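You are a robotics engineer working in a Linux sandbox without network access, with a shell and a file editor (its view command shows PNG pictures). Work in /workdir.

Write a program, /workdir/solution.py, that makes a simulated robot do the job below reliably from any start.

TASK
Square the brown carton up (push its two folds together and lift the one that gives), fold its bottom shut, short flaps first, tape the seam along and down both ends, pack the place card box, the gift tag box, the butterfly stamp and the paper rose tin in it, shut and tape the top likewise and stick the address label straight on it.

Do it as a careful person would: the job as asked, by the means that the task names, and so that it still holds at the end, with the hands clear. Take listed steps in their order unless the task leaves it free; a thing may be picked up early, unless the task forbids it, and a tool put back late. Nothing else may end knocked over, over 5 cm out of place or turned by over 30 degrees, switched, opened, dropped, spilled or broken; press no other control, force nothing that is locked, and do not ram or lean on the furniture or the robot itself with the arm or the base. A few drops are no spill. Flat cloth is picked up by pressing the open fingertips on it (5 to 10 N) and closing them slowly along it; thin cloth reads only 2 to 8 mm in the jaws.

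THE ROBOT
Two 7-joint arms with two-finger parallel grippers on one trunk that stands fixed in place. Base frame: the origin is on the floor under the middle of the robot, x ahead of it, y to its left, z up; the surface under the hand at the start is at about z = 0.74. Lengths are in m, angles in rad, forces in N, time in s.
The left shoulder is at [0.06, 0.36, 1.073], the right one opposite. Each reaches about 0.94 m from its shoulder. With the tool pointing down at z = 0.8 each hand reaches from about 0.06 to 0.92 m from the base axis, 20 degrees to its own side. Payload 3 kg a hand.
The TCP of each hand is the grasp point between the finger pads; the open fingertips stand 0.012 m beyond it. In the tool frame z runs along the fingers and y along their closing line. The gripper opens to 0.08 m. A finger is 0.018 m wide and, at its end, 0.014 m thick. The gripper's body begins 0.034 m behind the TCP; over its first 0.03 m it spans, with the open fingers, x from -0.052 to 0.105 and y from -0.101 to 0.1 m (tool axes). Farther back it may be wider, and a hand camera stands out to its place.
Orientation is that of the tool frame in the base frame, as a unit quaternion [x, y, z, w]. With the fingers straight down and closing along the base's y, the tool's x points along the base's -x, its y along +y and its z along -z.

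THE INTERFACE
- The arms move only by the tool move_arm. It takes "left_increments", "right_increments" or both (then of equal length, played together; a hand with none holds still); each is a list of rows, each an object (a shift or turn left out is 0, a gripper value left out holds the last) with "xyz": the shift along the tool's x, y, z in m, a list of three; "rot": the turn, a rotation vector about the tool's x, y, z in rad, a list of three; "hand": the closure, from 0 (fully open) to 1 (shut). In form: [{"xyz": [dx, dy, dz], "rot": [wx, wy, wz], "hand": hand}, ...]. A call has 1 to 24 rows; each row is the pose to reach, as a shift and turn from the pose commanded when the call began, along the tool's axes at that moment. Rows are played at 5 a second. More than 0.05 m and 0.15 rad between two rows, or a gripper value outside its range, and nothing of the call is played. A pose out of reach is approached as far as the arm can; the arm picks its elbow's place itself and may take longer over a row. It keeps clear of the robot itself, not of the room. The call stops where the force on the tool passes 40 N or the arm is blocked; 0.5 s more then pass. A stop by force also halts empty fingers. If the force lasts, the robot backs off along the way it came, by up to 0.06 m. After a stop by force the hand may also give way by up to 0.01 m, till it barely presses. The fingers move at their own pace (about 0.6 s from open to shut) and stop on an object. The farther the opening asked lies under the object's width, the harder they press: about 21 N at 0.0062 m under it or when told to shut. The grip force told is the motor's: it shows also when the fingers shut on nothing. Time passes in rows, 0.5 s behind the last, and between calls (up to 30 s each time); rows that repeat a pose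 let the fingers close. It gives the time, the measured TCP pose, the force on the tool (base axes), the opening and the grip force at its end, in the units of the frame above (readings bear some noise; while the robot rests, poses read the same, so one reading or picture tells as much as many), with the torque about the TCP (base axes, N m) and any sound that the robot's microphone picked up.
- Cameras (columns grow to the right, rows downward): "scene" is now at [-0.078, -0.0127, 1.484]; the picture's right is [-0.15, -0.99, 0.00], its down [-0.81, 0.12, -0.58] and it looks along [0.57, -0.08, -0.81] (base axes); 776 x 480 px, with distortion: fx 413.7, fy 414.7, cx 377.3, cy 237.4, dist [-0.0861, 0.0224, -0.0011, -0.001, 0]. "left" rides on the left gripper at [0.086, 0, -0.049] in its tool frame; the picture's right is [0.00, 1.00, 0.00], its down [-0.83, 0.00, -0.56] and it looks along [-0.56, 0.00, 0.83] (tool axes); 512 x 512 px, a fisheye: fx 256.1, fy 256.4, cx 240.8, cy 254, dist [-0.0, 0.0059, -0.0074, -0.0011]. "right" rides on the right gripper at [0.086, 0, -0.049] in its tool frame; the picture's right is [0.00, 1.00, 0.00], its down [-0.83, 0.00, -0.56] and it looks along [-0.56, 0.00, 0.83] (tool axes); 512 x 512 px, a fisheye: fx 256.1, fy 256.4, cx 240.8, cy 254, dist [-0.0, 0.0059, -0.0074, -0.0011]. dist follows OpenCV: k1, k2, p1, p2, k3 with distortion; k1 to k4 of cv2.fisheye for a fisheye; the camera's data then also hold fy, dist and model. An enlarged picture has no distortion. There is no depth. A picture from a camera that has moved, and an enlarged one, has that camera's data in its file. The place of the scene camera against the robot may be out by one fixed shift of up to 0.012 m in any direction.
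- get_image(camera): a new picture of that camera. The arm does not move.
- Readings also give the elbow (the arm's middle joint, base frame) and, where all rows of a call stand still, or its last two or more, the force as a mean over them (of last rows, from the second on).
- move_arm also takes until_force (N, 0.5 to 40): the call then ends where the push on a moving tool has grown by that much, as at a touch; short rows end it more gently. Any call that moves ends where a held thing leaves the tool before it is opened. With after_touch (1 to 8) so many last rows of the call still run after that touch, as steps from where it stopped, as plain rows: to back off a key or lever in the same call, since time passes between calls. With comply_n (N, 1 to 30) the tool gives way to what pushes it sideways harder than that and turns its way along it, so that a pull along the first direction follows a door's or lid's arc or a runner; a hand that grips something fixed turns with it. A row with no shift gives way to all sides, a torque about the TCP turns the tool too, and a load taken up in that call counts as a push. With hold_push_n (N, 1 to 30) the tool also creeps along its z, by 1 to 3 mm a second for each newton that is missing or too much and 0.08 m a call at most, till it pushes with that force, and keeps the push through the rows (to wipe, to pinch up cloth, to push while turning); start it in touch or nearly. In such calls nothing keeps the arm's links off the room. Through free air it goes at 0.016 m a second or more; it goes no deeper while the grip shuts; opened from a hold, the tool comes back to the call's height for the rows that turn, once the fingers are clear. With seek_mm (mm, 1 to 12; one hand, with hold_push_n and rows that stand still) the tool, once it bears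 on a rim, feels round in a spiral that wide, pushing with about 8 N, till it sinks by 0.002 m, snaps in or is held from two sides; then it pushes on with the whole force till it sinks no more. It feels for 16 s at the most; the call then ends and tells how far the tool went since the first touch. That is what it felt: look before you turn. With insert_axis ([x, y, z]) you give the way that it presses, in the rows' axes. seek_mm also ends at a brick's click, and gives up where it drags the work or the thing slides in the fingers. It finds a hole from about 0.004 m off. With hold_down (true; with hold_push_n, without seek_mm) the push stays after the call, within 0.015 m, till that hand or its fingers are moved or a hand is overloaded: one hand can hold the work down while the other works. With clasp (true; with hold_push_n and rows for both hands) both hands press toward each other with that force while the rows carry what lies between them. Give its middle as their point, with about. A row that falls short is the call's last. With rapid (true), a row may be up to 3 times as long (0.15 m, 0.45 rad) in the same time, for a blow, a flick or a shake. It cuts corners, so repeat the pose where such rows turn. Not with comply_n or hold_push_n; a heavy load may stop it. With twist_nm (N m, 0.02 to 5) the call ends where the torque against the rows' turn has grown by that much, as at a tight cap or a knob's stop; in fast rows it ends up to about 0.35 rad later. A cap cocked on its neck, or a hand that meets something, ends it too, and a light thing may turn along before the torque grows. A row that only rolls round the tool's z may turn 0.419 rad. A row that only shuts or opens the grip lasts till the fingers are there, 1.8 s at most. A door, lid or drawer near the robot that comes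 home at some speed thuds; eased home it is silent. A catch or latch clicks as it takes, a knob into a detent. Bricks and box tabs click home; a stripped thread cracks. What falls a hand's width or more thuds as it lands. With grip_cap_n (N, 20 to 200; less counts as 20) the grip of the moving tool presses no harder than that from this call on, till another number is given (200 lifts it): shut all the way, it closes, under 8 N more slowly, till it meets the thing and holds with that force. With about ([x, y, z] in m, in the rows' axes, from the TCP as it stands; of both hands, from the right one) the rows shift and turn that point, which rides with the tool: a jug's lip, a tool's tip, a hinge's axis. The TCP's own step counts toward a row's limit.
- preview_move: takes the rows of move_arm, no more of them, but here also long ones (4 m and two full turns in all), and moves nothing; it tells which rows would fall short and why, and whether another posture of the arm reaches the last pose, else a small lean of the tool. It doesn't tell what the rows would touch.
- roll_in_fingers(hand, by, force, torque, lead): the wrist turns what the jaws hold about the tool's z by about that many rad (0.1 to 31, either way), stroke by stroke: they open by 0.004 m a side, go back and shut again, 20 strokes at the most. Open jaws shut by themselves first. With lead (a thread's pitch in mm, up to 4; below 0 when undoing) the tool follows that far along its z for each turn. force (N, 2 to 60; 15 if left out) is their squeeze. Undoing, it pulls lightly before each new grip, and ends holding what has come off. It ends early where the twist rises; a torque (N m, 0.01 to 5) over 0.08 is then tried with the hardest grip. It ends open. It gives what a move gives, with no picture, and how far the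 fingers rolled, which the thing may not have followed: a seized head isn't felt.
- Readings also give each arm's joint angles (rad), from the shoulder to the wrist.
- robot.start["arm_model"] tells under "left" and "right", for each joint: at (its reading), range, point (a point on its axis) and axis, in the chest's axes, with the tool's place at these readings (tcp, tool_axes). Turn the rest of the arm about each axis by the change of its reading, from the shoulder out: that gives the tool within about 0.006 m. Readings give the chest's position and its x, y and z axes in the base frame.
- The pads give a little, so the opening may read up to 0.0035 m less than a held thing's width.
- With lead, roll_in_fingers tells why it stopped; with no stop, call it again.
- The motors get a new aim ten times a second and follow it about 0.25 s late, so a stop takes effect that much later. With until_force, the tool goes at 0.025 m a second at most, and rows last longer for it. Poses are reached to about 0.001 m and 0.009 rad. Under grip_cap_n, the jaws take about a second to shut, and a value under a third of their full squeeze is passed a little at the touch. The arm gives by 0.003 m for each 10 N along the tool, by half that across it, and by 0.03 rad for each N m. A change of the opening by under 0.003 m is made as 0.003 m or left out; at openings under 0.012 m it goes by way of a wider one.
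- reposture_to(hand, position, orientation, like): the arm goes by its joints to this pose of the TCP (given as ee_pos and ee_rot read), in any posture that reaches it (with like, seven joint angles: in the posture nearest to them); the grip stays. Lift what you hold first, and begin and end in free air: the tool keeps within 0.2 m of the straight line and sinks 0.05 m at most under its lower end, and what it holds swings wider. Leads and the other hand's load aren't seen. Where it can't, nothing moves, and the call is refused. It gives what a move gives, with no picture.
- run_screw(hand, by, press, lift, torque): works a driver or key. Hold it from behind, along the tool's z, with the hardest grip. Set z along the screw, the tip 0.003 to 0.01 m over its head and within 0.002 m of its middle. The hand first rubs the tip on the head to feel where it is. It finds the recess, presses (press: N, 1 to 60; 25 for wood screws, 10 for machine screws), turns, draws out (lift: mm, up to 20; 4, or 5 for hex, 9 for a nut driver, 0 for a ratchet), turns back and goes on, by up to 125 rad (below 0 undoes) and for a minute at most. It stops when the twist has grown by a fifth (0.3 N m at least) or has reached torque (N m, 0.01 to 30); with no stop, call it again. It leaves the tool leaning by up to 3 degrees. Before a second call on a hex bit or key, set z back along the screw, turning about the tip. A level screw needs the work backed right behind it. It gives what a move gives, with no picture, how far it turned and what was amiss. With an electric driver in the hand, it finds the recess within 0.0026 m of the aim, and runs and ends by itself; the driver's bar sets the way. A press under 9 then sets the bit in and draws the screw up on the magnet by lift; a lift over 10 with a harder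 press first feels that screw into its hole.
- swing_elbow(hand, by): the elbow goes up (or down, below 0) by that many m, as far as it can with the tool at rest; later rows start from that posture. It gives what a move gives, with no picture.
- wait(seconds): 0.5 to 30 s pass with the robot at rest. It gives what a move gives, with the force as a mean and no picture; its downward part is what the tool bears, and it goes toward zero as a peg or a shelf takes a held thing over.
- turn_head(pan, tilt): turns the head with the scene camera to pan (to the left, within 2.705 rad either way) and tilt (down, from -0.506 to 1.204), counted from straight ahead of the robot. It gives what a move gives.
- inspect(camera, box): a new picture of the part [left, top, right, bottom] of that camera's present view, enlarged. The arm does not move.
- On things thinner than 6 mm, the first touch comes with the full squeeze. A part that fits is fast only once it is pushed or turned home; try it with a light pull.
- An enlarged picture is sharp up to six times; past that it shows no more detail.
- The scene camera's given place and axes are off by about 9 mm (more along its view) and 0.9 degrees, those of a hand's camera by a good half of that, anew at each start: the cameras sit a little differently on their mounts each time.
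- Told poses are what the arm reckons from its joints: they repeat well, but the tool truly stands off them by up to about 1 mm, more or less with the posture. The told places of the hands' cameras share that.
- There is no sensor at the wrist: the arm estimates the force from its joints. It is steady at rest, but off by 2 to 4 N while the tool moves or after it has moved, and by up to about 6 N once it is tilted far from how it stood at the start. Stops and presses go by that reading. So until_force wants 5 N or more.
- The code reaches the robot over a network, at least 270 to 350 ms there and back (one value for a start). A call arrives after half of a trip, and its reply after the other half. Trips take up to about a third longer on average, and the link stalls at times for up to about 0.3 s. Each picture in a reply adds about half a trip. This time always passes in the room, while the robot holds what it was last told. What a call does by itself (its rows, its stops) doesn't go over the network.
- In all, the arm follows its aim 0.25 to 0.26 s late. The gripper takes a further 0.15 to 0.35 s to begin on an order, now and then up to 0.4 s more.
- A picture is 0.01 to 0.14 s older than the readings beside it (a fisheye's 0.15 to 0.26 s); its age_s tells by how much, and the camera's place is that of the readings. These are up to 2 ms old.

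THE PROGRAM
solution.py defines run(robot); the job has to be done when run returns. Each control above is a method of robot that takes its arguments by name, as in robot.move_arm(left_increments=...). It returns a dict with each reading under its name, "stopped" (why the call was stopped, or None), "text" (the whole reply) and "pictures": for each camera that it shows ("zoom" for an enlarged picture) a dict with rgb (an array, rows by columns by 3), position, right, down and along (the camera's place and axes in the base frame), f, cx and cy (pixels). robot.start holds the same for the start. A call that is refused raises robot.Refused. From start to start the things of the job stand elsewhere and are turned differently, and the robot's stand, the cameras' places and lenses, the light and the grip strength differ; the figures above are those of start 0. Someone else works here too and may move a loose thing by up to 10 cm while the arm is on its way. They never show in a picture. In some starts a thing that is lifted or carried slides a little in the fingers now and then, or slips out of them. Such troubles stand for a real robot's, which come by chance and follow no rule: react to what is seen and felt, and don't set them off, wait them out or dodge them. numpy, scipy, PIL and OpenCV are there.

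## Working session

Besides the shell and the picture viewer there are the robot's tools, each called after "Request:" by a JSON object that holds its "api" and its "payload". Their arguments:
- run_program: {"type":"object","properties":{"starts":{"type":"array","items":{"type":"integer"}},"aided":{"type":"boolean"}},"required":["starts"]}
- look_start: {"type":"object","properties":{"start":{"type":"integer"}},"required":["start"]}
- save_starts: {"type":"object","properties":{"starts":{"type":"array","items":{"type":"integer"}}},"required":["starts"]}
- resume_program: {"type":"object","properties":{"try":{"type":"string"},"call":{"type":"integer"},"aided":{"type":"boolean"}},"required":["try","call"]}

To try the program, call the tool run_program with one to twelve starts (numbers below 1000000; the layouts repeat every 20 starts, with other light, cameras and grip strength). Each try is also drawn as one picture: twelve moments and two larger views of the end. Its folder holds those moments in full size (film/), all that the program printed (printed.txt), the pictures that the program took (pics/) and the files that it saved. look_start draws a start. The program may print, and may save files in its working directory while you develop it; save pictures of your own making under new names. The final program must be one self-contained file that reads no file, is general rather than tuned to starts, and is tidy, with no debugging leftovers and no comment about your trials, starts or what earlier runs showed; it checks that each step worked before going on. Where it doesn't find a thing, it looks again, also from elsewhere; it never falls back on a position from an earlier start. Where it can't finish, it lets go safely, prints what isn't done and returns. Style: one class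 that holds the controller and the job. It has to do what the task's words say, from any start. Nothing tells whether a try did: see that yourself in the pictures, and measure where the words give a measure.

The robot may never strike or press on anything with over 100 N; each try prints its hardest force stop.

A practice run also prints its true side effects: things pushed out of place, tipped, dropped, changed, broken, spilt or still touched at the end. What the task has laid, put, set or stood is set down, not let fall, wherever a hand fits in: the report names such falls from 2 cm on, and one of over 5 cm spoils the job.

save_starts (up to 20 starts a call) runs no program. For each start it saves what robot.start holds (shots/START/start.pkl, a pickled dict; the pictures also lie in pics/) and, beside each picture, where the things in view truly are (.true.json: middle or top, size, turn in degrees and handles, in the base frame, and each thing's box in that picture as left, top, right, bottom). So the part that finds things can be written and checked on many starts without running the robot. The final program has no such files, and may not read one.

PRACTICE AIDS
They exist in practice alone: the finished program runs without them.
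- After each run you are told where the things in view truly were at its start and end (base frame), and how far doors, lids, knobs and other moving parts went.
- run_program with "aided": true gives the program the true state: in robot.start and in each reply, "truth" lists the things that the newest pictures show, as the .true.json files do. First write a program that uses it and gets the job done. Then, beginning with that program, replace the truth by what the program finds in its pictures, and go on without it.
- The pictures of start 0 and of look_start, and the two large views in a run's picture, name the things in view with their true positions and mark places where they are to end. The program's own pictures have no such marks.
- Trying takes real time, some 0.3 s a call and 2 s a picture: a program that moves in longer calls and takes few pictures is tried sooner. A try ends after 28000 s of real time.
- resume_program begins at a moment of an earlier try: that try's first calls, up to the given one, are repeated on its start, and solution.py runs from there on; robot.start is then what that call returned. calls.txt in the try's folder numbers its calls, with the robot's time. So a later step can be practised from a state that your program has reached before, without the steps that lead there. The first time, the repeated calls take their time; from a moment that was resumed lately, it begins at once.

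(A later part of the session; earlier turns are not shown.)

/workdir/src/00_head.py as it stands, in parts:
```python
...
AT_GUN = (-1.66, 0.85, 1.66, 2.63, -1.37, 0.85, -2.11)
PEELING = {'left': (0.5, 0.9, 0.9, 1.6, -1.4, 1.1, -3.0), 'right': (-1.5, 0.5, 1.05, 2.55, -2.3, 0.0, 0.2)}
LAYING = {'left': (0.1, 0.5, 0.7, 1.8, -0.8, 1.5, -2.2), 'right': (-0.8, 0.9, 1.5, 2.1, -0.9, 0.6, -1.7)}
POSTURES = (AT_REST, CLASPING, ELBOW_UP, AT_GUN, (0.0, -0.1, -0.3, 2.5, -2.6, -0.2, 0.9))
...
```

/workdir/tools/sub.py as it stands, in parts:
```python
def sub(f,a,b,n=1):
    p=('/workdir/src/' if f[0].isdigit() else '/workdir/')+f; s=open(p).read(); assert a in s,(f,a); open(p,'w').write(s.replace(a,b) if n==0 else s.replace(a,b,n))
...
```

```bash
cd /workdir && cat src/40_carton* src/50_tape* src/60_pack*
```

```text
    # ------------------------------------------------------------------ squaring up and turning over

    def play(self, place, *steps, **options):
        return self.move(*(placed(place, step) for step in steps), **options)

    def hover(self, place, step, height, gap, like=None, onward=()):
        """Comes down from the height at which the hands travel to some way above a step.

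        With a posture to aim for, it first makes sure that the arms can take the step and the onward ones."""
        goal = placed(place, shifted(step, height * Z))
        above = overhead(goal)
        self.rise(goal)
        for hand in goal if like else ():
            self.prepare(hand, above[hand], like, [goal, placed(place, step), *onward])
        self.move(above, above, goal, gap=gap)

    def approach(self, name, step, height, gap, like=None, onward=()):
        """Hovers over a thing and looks whether it is still there; if not, finds it anew and comes again."""
        for _ in range(4):
            place = self.places[name]
            self.hover(place, step, height, gap, like, onward)
            if self.see(name, self.look('scene', place), shown=0.5) and apart(self.places[name], place) < 0.014:
                self.places[name] = place
                return place
            self.rest()
            self.find(name)
        raise RuntimeError(f'the {name} does not stay in one place')

    def squaring_place(self, tolerance):
        """Where the hands have most room and reach to square the carton up: its own place, if that nearly does."""
        place, things = self.places['flat carton'], self.around_carton()
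        places = self.grid(place, np.arange(-10, 11) * 0.01, np.arange(-16, 17) * 0.005, np.arange(-9, 10) * 5)
        hands = self.swept(self.raising() + [shifted(self.clasp(STAND_UP, 0, 0.02), y * Y) for y in (-0.055, -0.085)])
        room = np.min([self.room(hands, places, things),
                       self.room_to_slide(block(*BULK['flat carton'][0][:4], 0, count=10), place, places, things),
                       self.room(self.beads(block(-0.07, 0.07, -0.26, 0.11, 0, count=3)), places, ['table edge'])], axis=0)
        strain = (np.maximum(np.abs(places[:, 3] - 4) - 14, 0) / 500 + np.maximum(np.abs(places[:, 0] - 0.51) - 0.09, 0) / 4
                  + self.cramp(shifted(self.clasp(STAND_UP, 0, 0.03), -0.08 * Y), places, 0.36) / 4)
        way = apart(places, place)
        merit = np.minimum(room, 0.013) - strain - 0.03 * way
        return place if merit[way.argmin()] > merit.max() - tolerance else places[merit.argmax()]

    def slide_flat(self, tolerance):
        """Slides the flat carton to where it is best squared up."""
        for _ in range(3):
            place, goal = self.places['flat carton'], self.squaring_place(tolerance)
            if apart(goal, place) == 0:
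                return
            there = self.approach('flat carton', self.on_flat(0.0125), 0.07, 0, ELBOW_UP, [placed(goal, self.on_flat(0.0085))])
            if apart(there, place) == 0:
                self.play(place, self.on_flat(0.017), pace=0.02)
                self.play(place, self.on_flat(0.0085), pace=0.003)
                self.play(goal, self.on_flat(0.0085), pace=0.005)
                self.shift(SIDE, 0.02 * Z, pace=0.01)
                self.rest()
                self.places['flat carton'], tolerance = goal, 0.008
                self.find('flat carton')

    def squeeze(self, place):
        """How hard the two hands press toward each other."""
        return (self.force('left') - self.force('right')) @ heading(place[3] + 90) / 2

    def open_folds(self):
        """Pushes the folds together and lifts the right one. It gives only if the push is level with its crease."""
        for attempt, offset in enumerate((0, 0.001, 0, -0.001, 0.002, 0)):
            self.slide_flat(0.008 if attempt else 0.003)
            steps = [{**step, **shifted({'right': step['right']}, offset * Z)} for step in self.raising()[:6]]
            place = self.places['flat carton']
            onward = [placed(place, step) for step in self.raising() + self.overbending()]
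            if apart(self.approach('flat carton', steps[0], 0.07, 0.048, ELBOW_UP, onward), place) > 0:
                continue
            self.play(place, shifted(steps[0], 0.015 * Z), pace=0.03)
            self.play(place, steps[0], pace=0.004)
            free = self.squeeze(place)
            self.play(place, steps[1], pace=0.005)
            self.play(place, *steps[2:], pace=0.005)
            if 2.5 < self.squeeze(place) - free < 13:
                return place
            if self.squeeze(place) - free > 13:
                self.play(place, *steps[4::-1], pace=0.005)
            self.rest()
            self.find('flat carton')
        raise RuntimeError('neither fold gives')

    def square_up(self):
        """Opens the flat carton and bends its walls on past upright, as the card springs back."""
        if self.cramp(self.at_gun(*GUN_HELD), self.places['gun'][None], GUN_SPAN) > 0.01:
            self.slide_gun(lambda: self.gun_stand('flat carton'))
        place, steps = self.open_folds(), self.raising()
        self.play(place, *steps[6:], pace=0.01)
        left = {'left': steps[-1]['left']}
        self.play(place, shifted(left, (0, 0.02, 0.002)), pace=0.004)
        self.play(place, shifted(left, (0, 0.04, 0.04)), shifted(left, (0, 0.1, 0.2)))
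        self.play(place, *self.overbending()[:6], pace=0.01)
        self.play(place, *self.overbending()[6:], pace=0.01)
        self.shift(['right'], 0.02 * Z, pace=0.006)
        self.shift(['right'], 0.1 * Z - 0.05 * Y)
        del self.places['flat carton']
        self.leave(np.append(spot(place, (0, -0.08, 0)), place[3]), lying(BOTTOM_UP, 87, 83, 79, 75), 0)

    def leave(self, place, shapes, doubt=0.014):
        """Takes the hands away and looks whether the carton has the place and one of the shapes that it should."""
        self.rest()
        self.places['carton'], self.shapes = place, shapes
        if apart(self.find('carton'), place) < doubt:
            self.places['carton'] = place

    def station(self, mid, *steps):
        """The place with the most room to fold and tape the carton at, and to take these steps too."""
        top = mid + LID
        turning = [placed(np.array([0, 0, 0, yaw]), self.at_corners(diagonal, top - 0.025, 0.02))
                   for diagonal, yaws in ((1, (0, 50, 100)), (-1, (-80, -40, 0))) for yaw in yaws]
        folding = [self.beside_long_flaps(mid + HINGE, SPREAD if mid == UPRIGHT else 0)]
        taping = [self.with_roller(0.113, top, 50), self.with_roller(0.13, top - 0.055, 80)]
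        places = self.grid(np.array([0, 0, TABLE, -15]), np.arange(0.4, 0.585, 0.005), np.arange(-0.07, 0.24, 0.005), 0)
        things = self.around_carton()
        room = np.min([self.room(self.swept(turning + folding + list(steps)), places, things),
                       self.room(self.swept(taping), places, set(things) - {'gun'}),
                       self.room(self.beads(disc(0, 0, 0.137, 0, count=48)), places, things),
                       self.room(self.beads(disc(0, 0, 0.118, 0)), places, ['table edge'])], axis=0)
        return places[np.argmax(np.minimum(room, 0.02) - 0.05 * np.linalg.norm(places[:, :2] - (0.51, 0.05), axis=1))]

    def roll_over(self, hold, goal, shapes):
        """Clasps the carton by its end walls, rolls it by a quarter turn away from the robot and sets it down."""
        def rolling(start):
            return [placed(start + (goal - start) * angle / 90, self.clasp(hold, angle, -0.0035, 0.025))
                    for angle in range(0, 91, 6)]

        leaving = [placed(goal, self.clasp(hold, 90, gap, lift)) for gap, lift in ((0.015, 0), (0.02, 0.06), (0.04, 0.12))]
        place = self.approach('carton', self.clasp(hold, 0, 0.03), 0.06, 0.04, CLASPING, rolling(self.places['carton']) + leaving)
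        self.play(place, self.clasp(hold, 0, 0.02), pace=0.012)
        free = self.squeeze(place)
        self.play(place, self.clasp(hold, 0, -0.0035), pace=0.004)
        if self.squeeze(place) - free < 2.5:
            raise RuntimeError('the carton is not between the hands')
        self.move(rolling(place)[0], pace=0.008)
        self.move(*rolling(place)[1:])
        self.play(goal, self.clasp(hold, 90, -0.0035), pace=0.004)
        for step, pace in zip(leaving, (0.005, 0.03, 0.045)):
            self.move(step, pace=pace)
        self.leave(goal, shapes)

    def stand_up(self):
        gun = self.places['gun']
        self.places['gun'] = self.gun_stand()
        self.places['site'] = self.station(BOTTOM_UP, self.clasp(STAND_UP, 90, 0.015), self.clasp(LAY_DOWN, 0, 0.015))
        self.places['gun'] = gun
        self.roll_over(STAND_UP, self.places['site'], standing(BOTTOM_UP, 0))

    def lay_down(self):
        places = self.grid(self.places['carton'], np.arange(-8, 13) * 0.01, np.arange(-8, 9) * 0.01, np.arange(-2, 7) * 5)
        hands = self.swept([self.clasp(LAY_DOWN, 90, 0.015), self.clasp(SET_UPRIGHT, 0, 0.015)])
        room = np.min([self.room(hands, places, self.around_carton()),
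                       self.room(self.beads(block(-0.127, 0.053, -END, END, 0)), places, self.around_carton()),
                       self.room(self.beads(block(-0.06, 0.053, -END, END, 0)), places, ['table edge'])], axis=0)
        strain = np.linalg.norm((places - (0.55, 0.05, TABLE, -5)) * (1, 0.5, 0, 0.003), axis=1)
        self.roll_over(LAY_DOWN, places[np.argmax(np.minimum(room, 0.02) - 0.06 * strain)], lying(LID, 87.5, 90))

    def set_upright(self):
        self.places['site'] = self.station(UPRIGHT, self.clasp(SET_UPRIGHT, 90, 0.015))
        self.roll_over(SET_UPRIGHT, self.places['site'], standing(UPRIGHT, 0))

    def turn_on(self, mid, diagonal, yaw, onward):
        """Turns the shut carton to a yaw at its site, between fingers that stand round two opposite corners.

        Its ends are alike, so from then on it counts as being at the onward yaw."""
        site, height = self.places['site'], mid + LID - 0.025
        place = self.approach('carton', self.at_corners(diagonal, height, 0.014), 0.06, 0.05)
        goal = site + (0, 0, 0, yaw)
        self.play(place, self.at_corners(diagonal, height, 0.014), pace=0.02)
        self.play(place, self.at_corners(diagonal, height, 0.0005), pace=0.004)
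        self.move(*(placed(place + (goal - place) * k / 20, self.at_corners(diagonal, height, 0.0005)) for k in range(1, 21)))
        self.play(goal, self.at_corners(diagonal, height, 0.014), pace=0.004)
        self.play(goal, self.at_corners(diagonal, height + 0.06, 0.014), pace=0.02)
        self.leave(site + (0, 0, 0, onward), self.shapes, 0)

    # ------------------------------------------------------------------ the flaps

    def fold_short_flaps(self, hinge, most):
        """Bends the short flaps right down to the end walls, from where they spring back to about level."""
        start = self.at_short_flaps(hinge, -14, 0.055, 30)
        place = self.approach('carton', start, 0.09, 0.08)
        self.play(place, start, pace=0.03)
        for angles in ((0, 30, 60, 90, 110, 125, 140), (150, 160, 168, most, most), (160, 140, 120, 100, 80)):
            self.play(place, *(self.at_short_flaps(hinge, angle, np.interp(angle, (0, 90), (0.055, 0.038)),
                                                   np.clip(165 - angle, -3, 30)) for angle in angles), pace=0.007)
        self.play(place, shifted(self.at_short_flaps(hinge, 0, 0.055, 30), 0.1 * Z))
        return place

    def fold_long_flaps(self, place, hinge, spread):
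        """Folds the long flaps down from how far they lean out. Returns False if they catch on the short ones."""
        def fold(*angles, **options):
            return self.play(place, *(self.at_long_flaps(hinge, angle, np.interp(angle, (0, 90), (0.052, 0.037)),
                                                         min(15 + 0.3 * angle, 30)) for angle in angles), pace=0.006, **options)

        start = self.beside_long_flaps(hinge, spread)
        self.hover(place, start, 0.06, 0.032)
        self.play(place, start, pace=0.02)
        free = fold(0, 15, 30, 45, until_force=18)
        if free:
            fold(60, 75, 90, 100)
            self.play(place, self.at_long_flaps(hinge, 30, 0.06, 24), pace=0.01)
        self.play(place, shifted(self.at_long_flaps(hinge, -10, 0.06, 15), 0.05 * Z))
        return free

    def fold_flaps(self, mid, spread):
        for most in (175, 180, 184):
            place = self.fold_short_flaps(mid + HINGE, most)
            if self.fold_long_flaps(place, mid + HINGE, spread):
                return self.leave(place, standing(mid, 42))
        raise RuntimeError('the long flaps catch on the short ones')

    def spread_flaps(self):
        """Bends the long top flaps outward, so that a hand fits in between."""
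        hinge = UPRIGHT + HINGE
        start = self.at_long_flaps(hinge, 14, 0.06, 30, -1)
        place = self.approach('carton', start, 0.08, 0.032)
        self.play(place, start, pace=0.02)
        self.play(place, *(self.at_long_flaps(hinge, angle, 0.06, 30 + angle / 4, -1) for angle in range(0, -91, -15)),
                  pace=0.007)
        self.play(place, *(self.at_long_flaps(hinge, angle, 0.06, 10, -1) for angle in (-65, -40, -15)), pace=0.01)
        self.leave(place, standing(UPRIGHT, -SPREAD))

    # ------------------------------------------------------------------ the tape

    def grasp(self, name, step, width, like=None, onward=()):
        """Takes a step onto a thing and grips it. Gives up if the hand's camera shows it elsewhere than it was."""
        (hand, (_, attitude)), = step.items()
        place, opening = self.places[name], min(width + 0.022, 0.08)
        before = shifted(step, attitude.apply(-0.04 * Z))
        self.hover(place, step, 0.09, opening, like, onward)
        if not self.see(name, self.look(hand)):
            self.rest()
            self.find(name)
            return False
        if apart(self.places[name], place) > 0.012:
            return False
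        place = self.places[name]
        self.play(place, before)
        if (self.play(place, step, pace=0.005, until_force=14)
                and self.see(name, self.look(hand), shown=0.7) and apart(self.places[name], place) < 0.008):
            self.places[name] = place
            self.grip(hand, 0)
            if abs(self.gap(hand) - width) < 0.006:
                return True
            self.grip(hand, opening)
        self.play(place, before, pace=0.01)
        return False

    def gun_stand(self, *others, home=None):
        """The nearest place for the gun at which the hand has room on its handle, or else the one nearest to home."""
        gun, things = self.places['gun'], {*self.around_carton(), *others} - {'gun'}
        places = self.grid(gun, np.arange(-26, 27) * 0.005, np.arange(-16, 17) * 0.005, np.arange(-2, 3) * 6)
        outline = np.vstack([block(*part[:4], 0, count=3) for part in BULK['gun']])
        hand = self.swept([self.at_gun(*GUN_HELD) if home is None else self.on_handle()])
        room = np.min([self.room_to_slide(outline, gun, places, things), self.room(hand, places, things),
                       self.room(self.beads(disc(0, 0, 0.02, 0)), places, ['table edge'])], axis=0)
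        way = apart(places, gun)
        strain = 0.05 * way + self.cramp(self.at_gun(*GUN_HELD), places, GUN_SPAN) / 4
        merit = np.minimum(room, 0.012) - (strain if home is None else apart(places, home) / 5)
        return gun if merit[way.argmin()] > merit.max() - 0.004 else places[merit.argmax()]

    def grasp_gun(self, step, like, onward):
        gripped = self.grasp('gun', step, HANDLE, like, onward)
        if gripped and not self.gun_fell and apart(self.places['gun'], self.gun_left) > 0.025:
            self.gun_home = self.gun_left = self.places['gun']  # someone else has put it there
        return gripped

    def slide_gun(self, choose):
        """Slides the gun over the table to the place that choose gives, unless it is there."""
        for _ in range(6):
            goal, step = choose(), self.on_handle()
            if apart(goal, self.places['gun']) == 0:
                return
            if self.grasp_gun(step, AT_REST, [placed(goal, step)]):
                self.play(goal, step, pace=0.006)
                self.grip('right', 2 * HANDLE)
                self.shift(['right'], 0.06 * Z)
                self.places['gun'] = goal
                self.gun_left = self.gun_left if self.gun_fell else goal
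                return
        raise RuntimeError('the gun could not be moved')

    def over_gun(self, place, other):
        """The lowest step over the gun's place from which it can swing to another step and meet nothing."""
        (point, attitude), things = self.at_gun(*GUN_HELD)['right'], set(self.around_carton()) - {'gun'}
        corners = np.vstack([block(*part[:4], z, count=3)[:, :3] for part in BULK['gun'] for z in (0, part[4])])
        balls = np.vstack([self.beads(attitude.inv().apply(corners - point)), HAND])
        for height in (0.12, 0.16, 0.2, 0.24):
            step = placed(place, {'right': (point + height * Z, attitude)})
            way = [{'right': blend(step['right'], other['right'], share)} for share in np.linspace(0, 1, 11)]
            if self.room(self.swept(way, balls), np.zeros((1, 4)), things)[0] > 0.025:
                break
        return step

    def take_gun(self, onward):
        """Picks the gun up and carries it to the first of the steps that it is to take."""
        for _ in range(6):
            self.slide_gun(lambda: self.gun_stand('site', 'carton'))
            if self.grasp_gun(self.at_gun(*GUN_HELD), AT_GUN, [self.over_gun(self.places['gun'], onward[0]), *onward]):
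                self.held['right'] = 'gun'
                self.gun_left = self.gun_left if self.gun_fell else self.places['gun']
                self.shift(['right'], 0.04 * Z, pace=0.008)
                return self.move(self.over_gun(self.places['gun'], onward[0]), onward[0])
        raise RuntimeError('the gun could not be gripped')

    def put_gun_down(self):
        place, step = self.gun_left, self.at_gun(*GUN_HELD)
        over = self.over_gun(place, self.aim)
        self.move(over, over, placed(place, shifted(step, 0.04 * Z)))
        self.play(place, shifted(step, 0.008 * Z), pace=0.008)
        self.play(place, shifted(step, -0.002 * Z), pace=0.002)
        del self.held['right']
        self.places['gun'], self.gun_fell = place, False
        self.grip('right', 2 * HANDLE)
        self.shift(['right'], self.aim['right'][1].apply(-0.06 * Z), pace=0.02)

    def tidy_gun(self):
        """Brings the gun back to where it belongs."""
        if self.gun_fell:
            self.take_gun([self.over_gun(self.gun_left, placed(self.places['gun'], self.at_gun(*GUN_HELD)))])
            self.put_gun_down()
            self.rest()
        for _ in range(2):
            if apart(self.find('gun'), self.gun_home) > 0.025:
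                self.slide_gun(lambda: self.gun_stand('carton', home=self.gun_home))
                self.rest()

    def hold_shut(self, mid):
        """Presses the long flaps down with the left hand, on the half of the seam that is not taped next."""
        top = mid + LID
        place = self.approach('carton', self.on_seam(top), 0.11, 0.08)
        self.play(place, self.on_seam(top + 0.06), pace=0.012)
        self.play(place, self.on_seam(top + 0.008), pace=0.005, gap=0.06)
        self.held['left'], self.shapes = 'flaps', standing(mid, 90)
        self.see('carton', self.look('scene', place), 0.03, shown=0.5)
        self.shapes = standing(mid, 42) + standing(mid, 90)

    def release_flaps(self):
        del self.held['left']
        self.shift(['left'], 0.06 * Z, pace=0.01)

    def stroke(self, top):
        """Rolls tape from the middle of the seam to its right end and on down the end wall."""
        def steps(*rows):
            return [placed(place, self.with_roller(along, top + height, lean)) for along, height, lean in rows]

        def roll(*rows, pace):
            self.move(*steps(*rows), pace=pace)

        place = self.places['carton']
        self.take_gun(steps((0.17, 0.08, 45), (-0.012, 0.04, 30), (-0.012, 0, 30), (0.111, 0, 50), (0.125, 0, 80),
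                            (0.118, -0.06, 80), (0.21, 0.04, 55)))
        roll((-0.012, 0.04, 30), pace=0.045)
        roll((-0.012, 0.017, 30), pace=0.006)
        level = 0.017 - self.press('right', -Z, 7.5, 0.025)
        roll((0.04, level, 35), (0.08, level, 43), (0.111, level, 50), pace=0.01)
        roll((0.119, level + 0.001, 65), (0.125, level, 80), (0.129, level - 0.004, 80), (0.129, level - 0.011, 80), pace=0.004)
        wall = 0.129 - self.press('right', heading(place[3] + 90), 6, 0.022)
        roll((wall, level - 0.06, 80), (wall, level - 0.06, 80), (wall + 0.01, level - 0.06, 80), pace=0.005)
        roll((0.17, -0.03, 72), (0.21, 0.04, 55), pace=0.02)
        self.put_gun_down()

    def taped(self, top):
        """Whether the tape, which is redder than the card, covers the right half of the seam and runs down the end."""
        self.hover(self.places['carton'], {'right': (np.array([0, -0.15, top]), frame(-Z, -Y))}, 0.1, 0.08)
        picture = self.look('right')
        if not self.see('carton', picture):
            return False
        red, green, _ = np.moveaxis(cv2.GaussianBlur(picture['rgb'].astype(np.float32), (0, 0), 1) / picture['white'], 2, 0)
        redness = np.log((red + 0.02) / (green + 0.02))
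        line = np.array([(0, -y, top) for y in np.arange(0, 0.106, 0.005)]
                        + [(0, -END, top - depth) for depth in np.arange(0.012, 0.046, 0.004)])
        tints = {x: self.sample(picture, redness, spot(self.places['carton'], line + x * X)) for x in (-0.042, -0.011, 0.011, 0.042)}
        lead = np.minimum(tints[-0.011] - tints[-0.042], tints[0.011] - tints[0.042])
        return median_filter(lead, 3).min() > 0.06

    def tape_half(self, mid):
        for _ in range(3):
            if self.taped(mid + LID):
                return self.leave(self.places['carton'], standing(mid, 90), 0)
            self.rest()
            self.hold_shut(mid)
            self.stroke(mid + LID)
            self.release_flaps()
            self.rest(['left'])
        raise RuntimeError('the tape does not hold')

    def taping(self, mid):
        """The arm can roll tape toward the right only, so the carton is turned for the second half of the seam."""
        return (lambda: self.tape_half(mid), lambda: self.turn_on(mid, 1, 100, -80),
                lambda: self.turn_on(mid, -1, 0, 0), lambda: self.tape_half(mid))


    # ------------------------------------------------------------------ the goods

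    def best_grasp(self, name, place):
        """Of the ways round in which a thing can be gripped, the one that is in reach and turns the wrist least."""
        length, width, _ = GOODS[name]
        options = []
        for yaw in range(0, 360, 180 if length > width else 90 if SEARCH[name][0] else 15):
            step, azimuth = placed(np.array([0, 0, 0, yaw]), self.at_goods(name)), (place[3] + yaw) % 360
            stretch = np.linalg.norm(wrist('left', placed(place, step)['left']))
            options.append((abs(azimuth - 165) + 200 * (azimuth > 256) + 4000 * max(stretch - 0.76, 0), yaw, step))
        return min(options)[2]

    def set_down(self, step):
        """Lowers what the left hand carries until it stands, at about this step, and lets go."""
        self.move(shifted(step, 0.012 * Z), pace=0.015)
        self.move(shifted(step, -0.002 * Z), pace=0.002, until_force=6)
        self.grip('left', GOODS[self.held.pop('left')][1] + 0.012)
        self.shift(['left'], 0.03 * Z, pace=0.01)
        self.rise(['left'])

    def pack(self, name):
        width, (_, _, x, z) = GOODS[name][1], STOWAGE[name]
        if not any(self.grasp(name, self.best_grasp(name, self.places[name]), width) for _ in range(6)):
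            raise RuntimeError(f'the {name} could not be gripped')
        self.held['left'] = name
        self.shift(['left'], 0.04 * Z, pace=0.01)
        stowed = placed(np.array([x, 0, z, 180]), self.at_goods(name))
        self.set_down(placed(self.approach('carton', stowed, 0.2 - z, None), stowed))
        del self.places[name]

    def put_back(self, name):
        place, step = self.places[name], self.best_grasp(name, self.places[name])
        self.hover(place, step, 0.06, None)
        self.set_down(placed(place, step))
```

```bash
cd /workdir && cat tools/build.py; cat tools/out.sh; cat dev/x30.py; ls dev tools; nproc
```

```text
"""build.py final | build.py FIRST LAST [-v names] [-r run] [-x extra.py]"""
import sys,glob,base64,pickle,zlib
src=''.join(open(f).read() for f in sorted(glob.glob('/workdir/src/*.py'))); a=sys.argv[1:]
if a[0]!='final':
    opt=lambda k: a[a.index(k)+1] if k in a else None
    first,last=int(a[0]),int(a[1]); saved=None
    if opt('-r'):
        d=glob.glob('/workdir/runs/%s*'%opt('-r'))[0]; f=glob.glob(d+'/**/state_%s.pkl'%(opt('-s') or first),recursive=True)[0]; st=pickle.load(open(f,'rb'))
        import numpy as np
        if st[0].get('scene'): st[0]['scene']['rgb']=np.zeros((*st[0]['scene']['rgb'].shape[:2],0),np.uint8)
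        saved=base64.b64encode(pickle.dumps(st)).decode(); print('resume',d.split('/')[-1],'call',st[1])
    src+='\nFIRST,LAST,VERBOSE,SAVED=%r\n'%((first,last,(opt('-v') or '').split(','),saved),)+open('/workdir/dev/harness.py').read()
    src+=open(opt('-x')).read() if opt('-x') else '\ndef EXTRA(s): pass\n'
open('/workdir/solution.py','w').write(src); compile(src,'solution.py','exec')
#!/bin/bash
# out.sh [n last runs] [grep pattern]
for d in $(ls -d /workdir/runs/* | tail -${1:-1}); do echo "## $(basename $d)"; cat $d/log.txt $d/printed.txt 2>/dev/null | grep -E "${2:-.}" | sed 's/  */ /g' | cut -c1-200; done

def EXTRA(s):
    hand = s.peel_label(); print('hand', hand, np.round(s.state[hand + '_joint angles'], 1))
    c = np.array([0.46, 0.1, TABLE + 0.03, -15]); steps = [placed(LABEL_PLACE, step) for step in s.laying(hand)]
    s.hover(c, steps[0], 0.02, None, LAYING[hand], [placed(c, steps[-1])]); print('lay', np.round(s.state[hand + '_joint angles'], 1))
    s.look('scene'); s.let_go(); s.look('scene'); print('back', s.err('label'))
dev:
base.py
e1.py
e10.py
e11.py
e12.py
e13.py
e14.py
e15.py
e16.py
e17.py
e18.py
e19.py
e2.py
e20.py
e21.py
e22.py
e23.py
e24.py
e25.py
e26.py
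e27.py
e28.py
e3.py
e30.py
e31.py
e32.py
e4.py
e5.py
e6.py
e7.py
e8.py
e9.py
gun.py
harness.py
src_ctx9
via.py
x1.py
x2.py
x3.py
x30.py
x4.py
x5.py

tools:
aik.py
build.py
kin.py
last.sh
lay.py
lay2.py
layouts.pkl
mont.py
off.py
out.sh
p1.py
p10.py
p11.py
p12.py
p13.py
p14.py
p15.py
p16.py
p17.py
p18.py
p19.py
p2.py
p20.py
p3.py
p4.py
p5.py
p6.py
p7.py
p8.py
p9.py
sub.py
v1.py
v2.py
v3.py
v4.py
v5.py
v6.py
v7.py
vis.py
2
```

```bash
cd /workdir && cat dev/harness.py; cat tools/p20.py; cat tools/p19.py
```

```text
# ======================= practice harness =======================
import pickle, base64, traceback, sys
np.set_printoptions(precision=3, suppress=True, linewidth=200)
import builtins
LOG = open('log.txt', 'w', buffering=1)
def print(*a, **k): builtins.print(*a, file=LOG, **k)


class Dev(CartonPacker):
    calls = 0
    elbow = 0
    last = None
    truth = {}
    rel = {}

    def call(self, control, **k):
        Dev.calls += 1
        r = super().call(control, **k)
        for t in r.get('truth') or []:
            self.truth[t['name']] = t
        for h, n in self.held.items():
            m = {'gun': 'red parcel tape gun', 'label': 'address label'}.get(n, n)
            if n != 'label' and any(t['name'] == m for t in r.get('truth') or []) and control != 'get_image' and control != 'inspect':
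                t = self.truth[m]; p, R = self.pose(h)
                rel = np.r_[R.inv().apply(np.array(t['centre']) - p), R.inv().apply(np.array(t['handles'][0]) - p) if n == 'gun' else []] * 1e3
                old = Dev.rel.get(h)
                if old is None or old[0] != n or np.abs(rel - old[1]).max() > 2.5:
                    print('  #%d INHAND' % Dev.calls, n, np.round(rel), 'tilt', t['tilt'], 'gap %.4f' % self.gap(h), traceback.extract_stack()[-4].name); Dev.rel[h] = (n, rel)
        for h in SIDE:
            if h not in self.held: Dev.rel.pop(h, None)
        if 'right_elbow' in r and r['right_elbow'][1] < -0.62 and r['right_elbow'][1] < Dev.elbow - 0.005:
            Dev.elbow = r['right_elbow'][1]; print('  #%d ELBOW' % Dev.calls, np.round(r['right_elbow'], 3), [f.name + ':%d' % f.lineno for f in traceback.extract_stack()[-6:-2]])
        if control == 'preview_move' and 'every row' not in r['text']: print('  #%d PREVIEW' % Dev.calls, list(k), [f.name for f in traceback.extract_stack()[-6:-3]], r['text'][22:160].replace('\n', ' '))
        if r.get('stopped'): print('  #%d STOP' % Dev.calls, r['stopped'][:120], [f.name for f in traceback.extract_stack()[-5:-1]])
        if VERBOSE and control in ('move_arm', 'reposture_to'):
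            fr = [f for f in traceback.extract_stack() if f.name not in ('call', 'move', 'play', 'shift', 'grip', 'rise', 'press', 'repose', 'hover', 'rest', 'roll', 'fold')][-1]
            if fr.name in VERBOSE and not (self.last == (fr.lineno, tuple(np.round(self.force('right') / 3))) and fr.name == 'stroke') and not any(f.name in ('rest', 'hover') for f in traceback.extract_stack()):
                print('  #%d %s:%d' % (Dev.calls, fr.name, fr.lineno), *[h[0] + str(np.round(self.force(h), 1)) + ' %.3f' % self.gap(h) for h in SIDE if h + '_increments' in k or k.get('hand') == h], self.folds() if 'F' in VERBOSE else '', self.gun() if 'G' in VERBOSE and self.held.get('right') == 'gun' else '', *([np.round(self.state[h + '_joint angles'], 1) for h in SIDE if h + '_increments' in k or k.get('hand') == h] if 'Q' in VERBOSE else []))
            self.last = (fr.lineno, tuple(np.round(self.force('right') / 3)))
        return r

    def repose(self, hand, pose, like):
        Dev.calls += 1; ok = super().repose(hand, pose, like)
        fr = [f.name for f in traceback.extract_stack()]
        if 'prepare' in fr and ('P' in VERBOSE or not ok): print('  #%d repose' % Dev.calls, hand, fr[-5:-3], ok, np.round(self.state[hand + '_joint angles'], 1))
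        return ok

    def folds(self):
        return ' '.join(sorted(''.join(w[0] for w in n.split()[2:]) + '%d' % t['now'] for n, t in self.truth.items() if n.startswith('brown carton') and 'now' in t and abs(t['now']) >= 1 and 'left wall' not in n and 'back wall' not in n))

    def gun(self):
        t = self.truth['red parcel tape gun']; p, R = self.pose('right'); h = np.array(t['handles'][0]); d = R.inv().apply(np.array(t['centre']) - h)
        beta = np.degrees(np.arctan2(d[2], d[0])); q = turn(Y, beta).apply(R.inv().apply(p - h))
        return 'gun beta %.1f side %.1f a %.1f b %.1f c %.1f' % (beta, d[1] * 1e3, q[0] * 1e3, q[1] * 1e3, -q[2] * 1e3)

    def true_place(self, n):
        m = {'flat carton': 'brown carton', 'carton': 'brown carton', 'gun': 'red parcel tape gun', 'label': 'address label', 'laid label': 'address label', 'feeder': 'address label', 'board': 'order board', 'leaflet': 'carton leaflet'}.get(n, n)
        if m not in self.truth: return None
        t = self.truth[m]; c = np.array(t['centre']); y = t['yaw']
        if n == 'gun': c = np.array(t['handles'][0])
        if n in ('flat carton', 'label', 'laid label', 'feeder', 'leaflet', 'carton') or 'box' in n: y += 90
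        if n == 'leaflet': c = c - heading(y) * 0.0965
        if n == 'carton' and 'brown carton back wall' in self.truth:
            c = (c + self.truth['brown carton back wall']['centre']) / 2
        return np.r_[c, y]

    def err(self, n):
        t = self.true_place(n)
        if t is None: return ''
        e = self.places[n] - t
        return '%s %.1f %.1f %.1f' % (n[:6], e[0] * 1e3, e[1] * 1e3, 0 if 'tin' in n else wrap(e[3], 90 if 'stamp' in n or n == 'carton' else 180))

    def fit(self, *a, **k):
        r = super().fit(*a, **k); self.scores = getattr(self, 'scores', []) + [r[1]]; return r

    def see(self, name, picture, *a, **k):
        old = self.places[name]; self.scores = []; ok = super().see(name, picture, *a, **k)
        if 'S' in VERBOSE or not ok: print('  #%d see' % Dev.calls, name, ok, 'score %.2f' % max(self.scores), 'moved', np.round((self.places[name] - old)[[0, 1, 3]] * (1e3, 1e3, 1), 1), 'err', self.err(name))
        elif apart(self.places[name], old) > 0.025 and 'survey' not in [f.name for f in traceback.extract_stack()]: print('  #%d MOVED' % Dev.calls, name, np.round((self.places[name] - old)[[0, 1, 3]] * (1e3, 1e3, 1), 1), 'err', self.err(name), [f.name for f in traceback.extract_stack()[-5:-1]])
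        return ok

    def taped(self, top):
        ok = super().taped(top); print('  #%d taped' % Dev.calls, ok, self.err('carton')); return ok

    def recover(self, trouble):
        print('TROUBLE at call', Dev.calls, 't %.0f' % self.state['time_s'], [f.name + ':%d' % f.lineno for f in traceback.extract_tb(trouble.__traceback__)[1:]])
        for h in SIDE: print('TROUBLE', h, self.pose(h)[0], self.force(h), np.round(self.state[h + '_joint angles'], 2))
        self.look('scene'); Dev.calls += 0
        super().recover(trouble)

    def look(self, camera, near=None):
        p = super().look(camera, near)
        if traceback.extract_stack()[-2].name in ('taped', 'peel_label', 'find_stray'):
            pickle.dump((p, dict(self.places), dict(self.truth), self.pose('right'), self.pose('left')), open('look_%s_%d.pkl' % (traceback.extract_stack()[-2].name, Dev.calls), 'wb'))
        return p

    def dump(self, tag):
        pickle.dump(({k: v for k, v in self.__dict__.items() if k not in ('robot', 'state', 'aim')}, Dev.calls, self.truth), open('state_%s.pkl' % tag, 'wb'))


def run(robot):
    s = Dev(robot)
    if SAVED:
        d, Dev.calls, Dev.truth = pickle.loads(base64.b64decode(SAVED)); s.__dict__.update(d)
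    try:
        for k, (what, *actions) in list(enumerate(s.steps()))[FIRST:LAST]:
            if not all(s.attempt(a) for a in actions): raise RuntimeError('gave up: ' + what)
            if s.scene is not None: s.scene = {**s.scene, 'rgb': np.broadcast_to(np.uint8(0), s.scene['rgb'].shape)}
            s.dump(k + 1); Dev.elbow = 0
            print('== %d %s: call %d t %.0f' % (k + 1, what, Dev.calls, s.state['time_s']), s.places.get('carton', ''), s.folds() if 'carton' in s.places else '', s.err('carton') if 'carton' in s.places else ' | '.join(s.err(n) for n in s.places))
            if 'pack' in what: print('   ', *['%s %s' % (n[:5], np.round(np.r_[turn(Z, -s.places['carton'][3]).apply(s.truth[n]['centre'] - s.places['carton'][:3]) * 1e3, s.truth[n]['yaw'] or 0, s.truth[n].get('tilt', 0)])) for n in GOODS if n not in s.places])
        if LAST > 13:
            s.look('scene', s.places['carton']); t = s.truth['address label']; f = s.truth['brown carton front top flap']; w = s.truth['brown carton']['yaw']
            print('LABEL off', np.round(turn(Z, -w).apply(np.array(t['centre']) - f['centre']) * 1e3), 'yaw', wrap(t['yaw'] - w - 90, 180), t['foot_top_z'])
        EXTRA(s)
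    except Exception:
        print('FAILED at call', Dev.calls, repr(sys.exc_info()[1]), [f.name + ':%d' % f.lineno for f in traceback.extract_tb(sys.exc_info()[2])[1:]])
        for h in SIDE: print(h, s.pose(h)[0], s.force(h), np.round(s.state[h + '_joint angles'], 2))
        s.look('scene')
import sys; sys.path.insert(0,'/workdir/tools')
from p12 import *
for k in range(20):
    L=np.array(A[k]['feeder'],float); d=np.linalg.norm(wrist('left',placed(L,j.at_label('left',-0.054,0))['left']))
    if d>0.74: continue
    S=[placed(L,j.at_label('left',a,h)) for a,h in ((-0.054,0.046),(-0.054,-0.004),(-0.036,-0.004),(-0.048,0.032),(-0.048,0.1))]
    r=fams('left',[s['left'] for s in [overhead(S[0])]+S+[overhead(S[-1])]])
    print(k,'%.3f'%d,'dR %.3f'%np.hypot(*wrist('right',placed(L,j.at_label('right',-0.054,0))['right'])[:2]),*(['m %.2f'%r[0][0],np.round(r[0][1],1)] if r else []))
for c in ((0.43,0.2),(0.43,0.05),(0.56,0.05)):
  G=np.array([c[0]+0.038,c[1],TABLE+UPRIGHT+LID-FEEDER,75])
  show(c,'left',[placed(G,j.at_label('left',a,h))['left'] for a,h in ((0,0.2),(0,0.083),(-0.033,0.019),(-0.065,0.019))],1)
p,R=j.at_label('left',0,0)['left']; print(p,R.apply(X),[np.round(p+R.apply(TIP+s*0.0088*X),4) for s in (-1,1)])
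import sys; sys.path.insert(0,'/workdir/tools')
from p12 import *
def lab(along,height,phi): return {'right':bring(TIP+np.clip(phi/30,-1,1)*0.0088*X,(along,0,FEEDER+height),turn(Y,55)*turn(Z,phi)*frame(X,-Y))}
for k in (10,0,19,13,12,5,14,16):
  L=np.array(A[k]['feeder'],float)
  for phi in (-45,-30,0,30,45):
    S=[placed(L,lab(a,h,phi)) for a,h in ((-0.054,0.046),(-0.054,-0.004),(-0.036,-0.004),(-0.05,0.027),(-0.058,0.07))]
    w=wrist('right',S[1]['right']); r=fams('right',[s['right'] for s in [overhead(S[0])]+S+[overhead(S[-1])]])
    print(k,phi,'d %.3f'%np.hypot(*w[:2]),*(['m %.2f'%r[0][0],np.round(r[0][1],1)] if r else []))
for c in ((0.43,0.2),(0.43,0.0),(0.56,0.05)):
  G=np.array([c[0]+0.038,c[1],TABLE+UPRIGHT+LID-FEEDER,75])
  for phi in (-45,30,45): show((c,phi),'right',[placed(G,lab(a,h,phi))['right'] for a,h in ((0,0.2),(0,0.083),(-0.033,0.019),(-0.065,0.019))],1)
```

```bash
cd /workdir
python3 - <<'EOF'
exec(open('/workdir/tools/sub.py').read())
sub('70_label',"< 0.66","< 0.675")
sub('00_head',"'left': (0.5, 0.9, 0.9, 1.6, -1.4, 1.1, -3.0)","'left': (-0.3, 0.8, 1.5, 2.1, -1.7, 0.7, -2.8)")
sub('00_head',"'left': (0.1, 0.5, 0.7, 1.8, -0.8, 1.5, -2.2)","'left': (-0.8, 0.5, 1.9, 2.3, -1.3, 1.3, -2.0)")
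EOF
cat tools/sub.py; grep -n "PEELING =\|LAYING =" src/00_head.py; python3 tools/build.py 0 1 -v P,Q,peel_label -x dev/x30.py
```

```text
def sub(f,a,b,n=1):
    p=('/workdir/src/' if f[0].isdigit() else '/workdir/')+f; s=open(p).read(); assert a in s,(f,a); open(p,'w').write(s.replace(a,b) if n==0 else s.replace(a,b,n))
def between(f,a,b,new):
    p=('/workdir/src/' if f[0].isdigit() else '/workdir/')+f; s=open(p).read(); i=s.index(a); j=s.index(b,i+1) if b else len(s); open(p,'w').write(s[:i]+new+s[j:])
207:PEELING = {'left': (0.5, 0.9, 0.9, 1.6, -1.4, 1.1, -3.0), 'right': (-1.5, 0.5, 1.05, 2.55, -2.3, 0.0, 0.2)}
208:LAYING = {'left': (0.1, 0.5, 0.7, 1.8, -0.8, 1.5, -2.2), 'right': (-0.8, 0.9, 1.5, 2.1, -0.9, 0.6, -1.7)}Traceback (most recent call last):
  File "<stdin>", line 2, in <module>
  File "<string>", line 2, in sub
FileNotFoundError: [Errno 2] No such file or directory: '/workdir/src/70_label'
```

```bash
cd /workdir && python3 - <<'EOF'
exec(open('/workdir/tools/sub.py').read())
sub('70_label.py',"< 0.66","< 0.675")
sub('00_head.py',"'left': (0.5, 0.9, 0.9, 1.6, -1.4, 1.1, -3.0)","'left': (-0.3, 0.8, 1.5, 2.1, -1.7, 0.7, -2.8)")
sub('00_head.py',"'left': (0.1, 0.5, 0.7, 1.8, -0.8, 1.5, -2.2)","'left': (-0.8, 0.5, 1.9, 2.3, -1.3, 1.3, -2.0)")
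EOF
grep -n "PEELING =\|LAYING =" src/00_head.py; python3 tools/build.py 0 1 -v P,Q,peel_label -x dev/x30.py
```

```text
207:PEELING = {'left': (-0.3, 0.8, 1.5, 2.1, -1.7, 0.7, -2.8), 'right': (-1.5, 0.5, 1.05, 2.55, -2.3, 0.0, 0.2)}
208:LAYING = {'left': (-0.8, 0.5, 1.9, 2.3, -1.3, 1.3, -2.0), 'right': (-0.8, 0.9, 1.5, 2.1, -0.9, 0.6, -1.7)}
```

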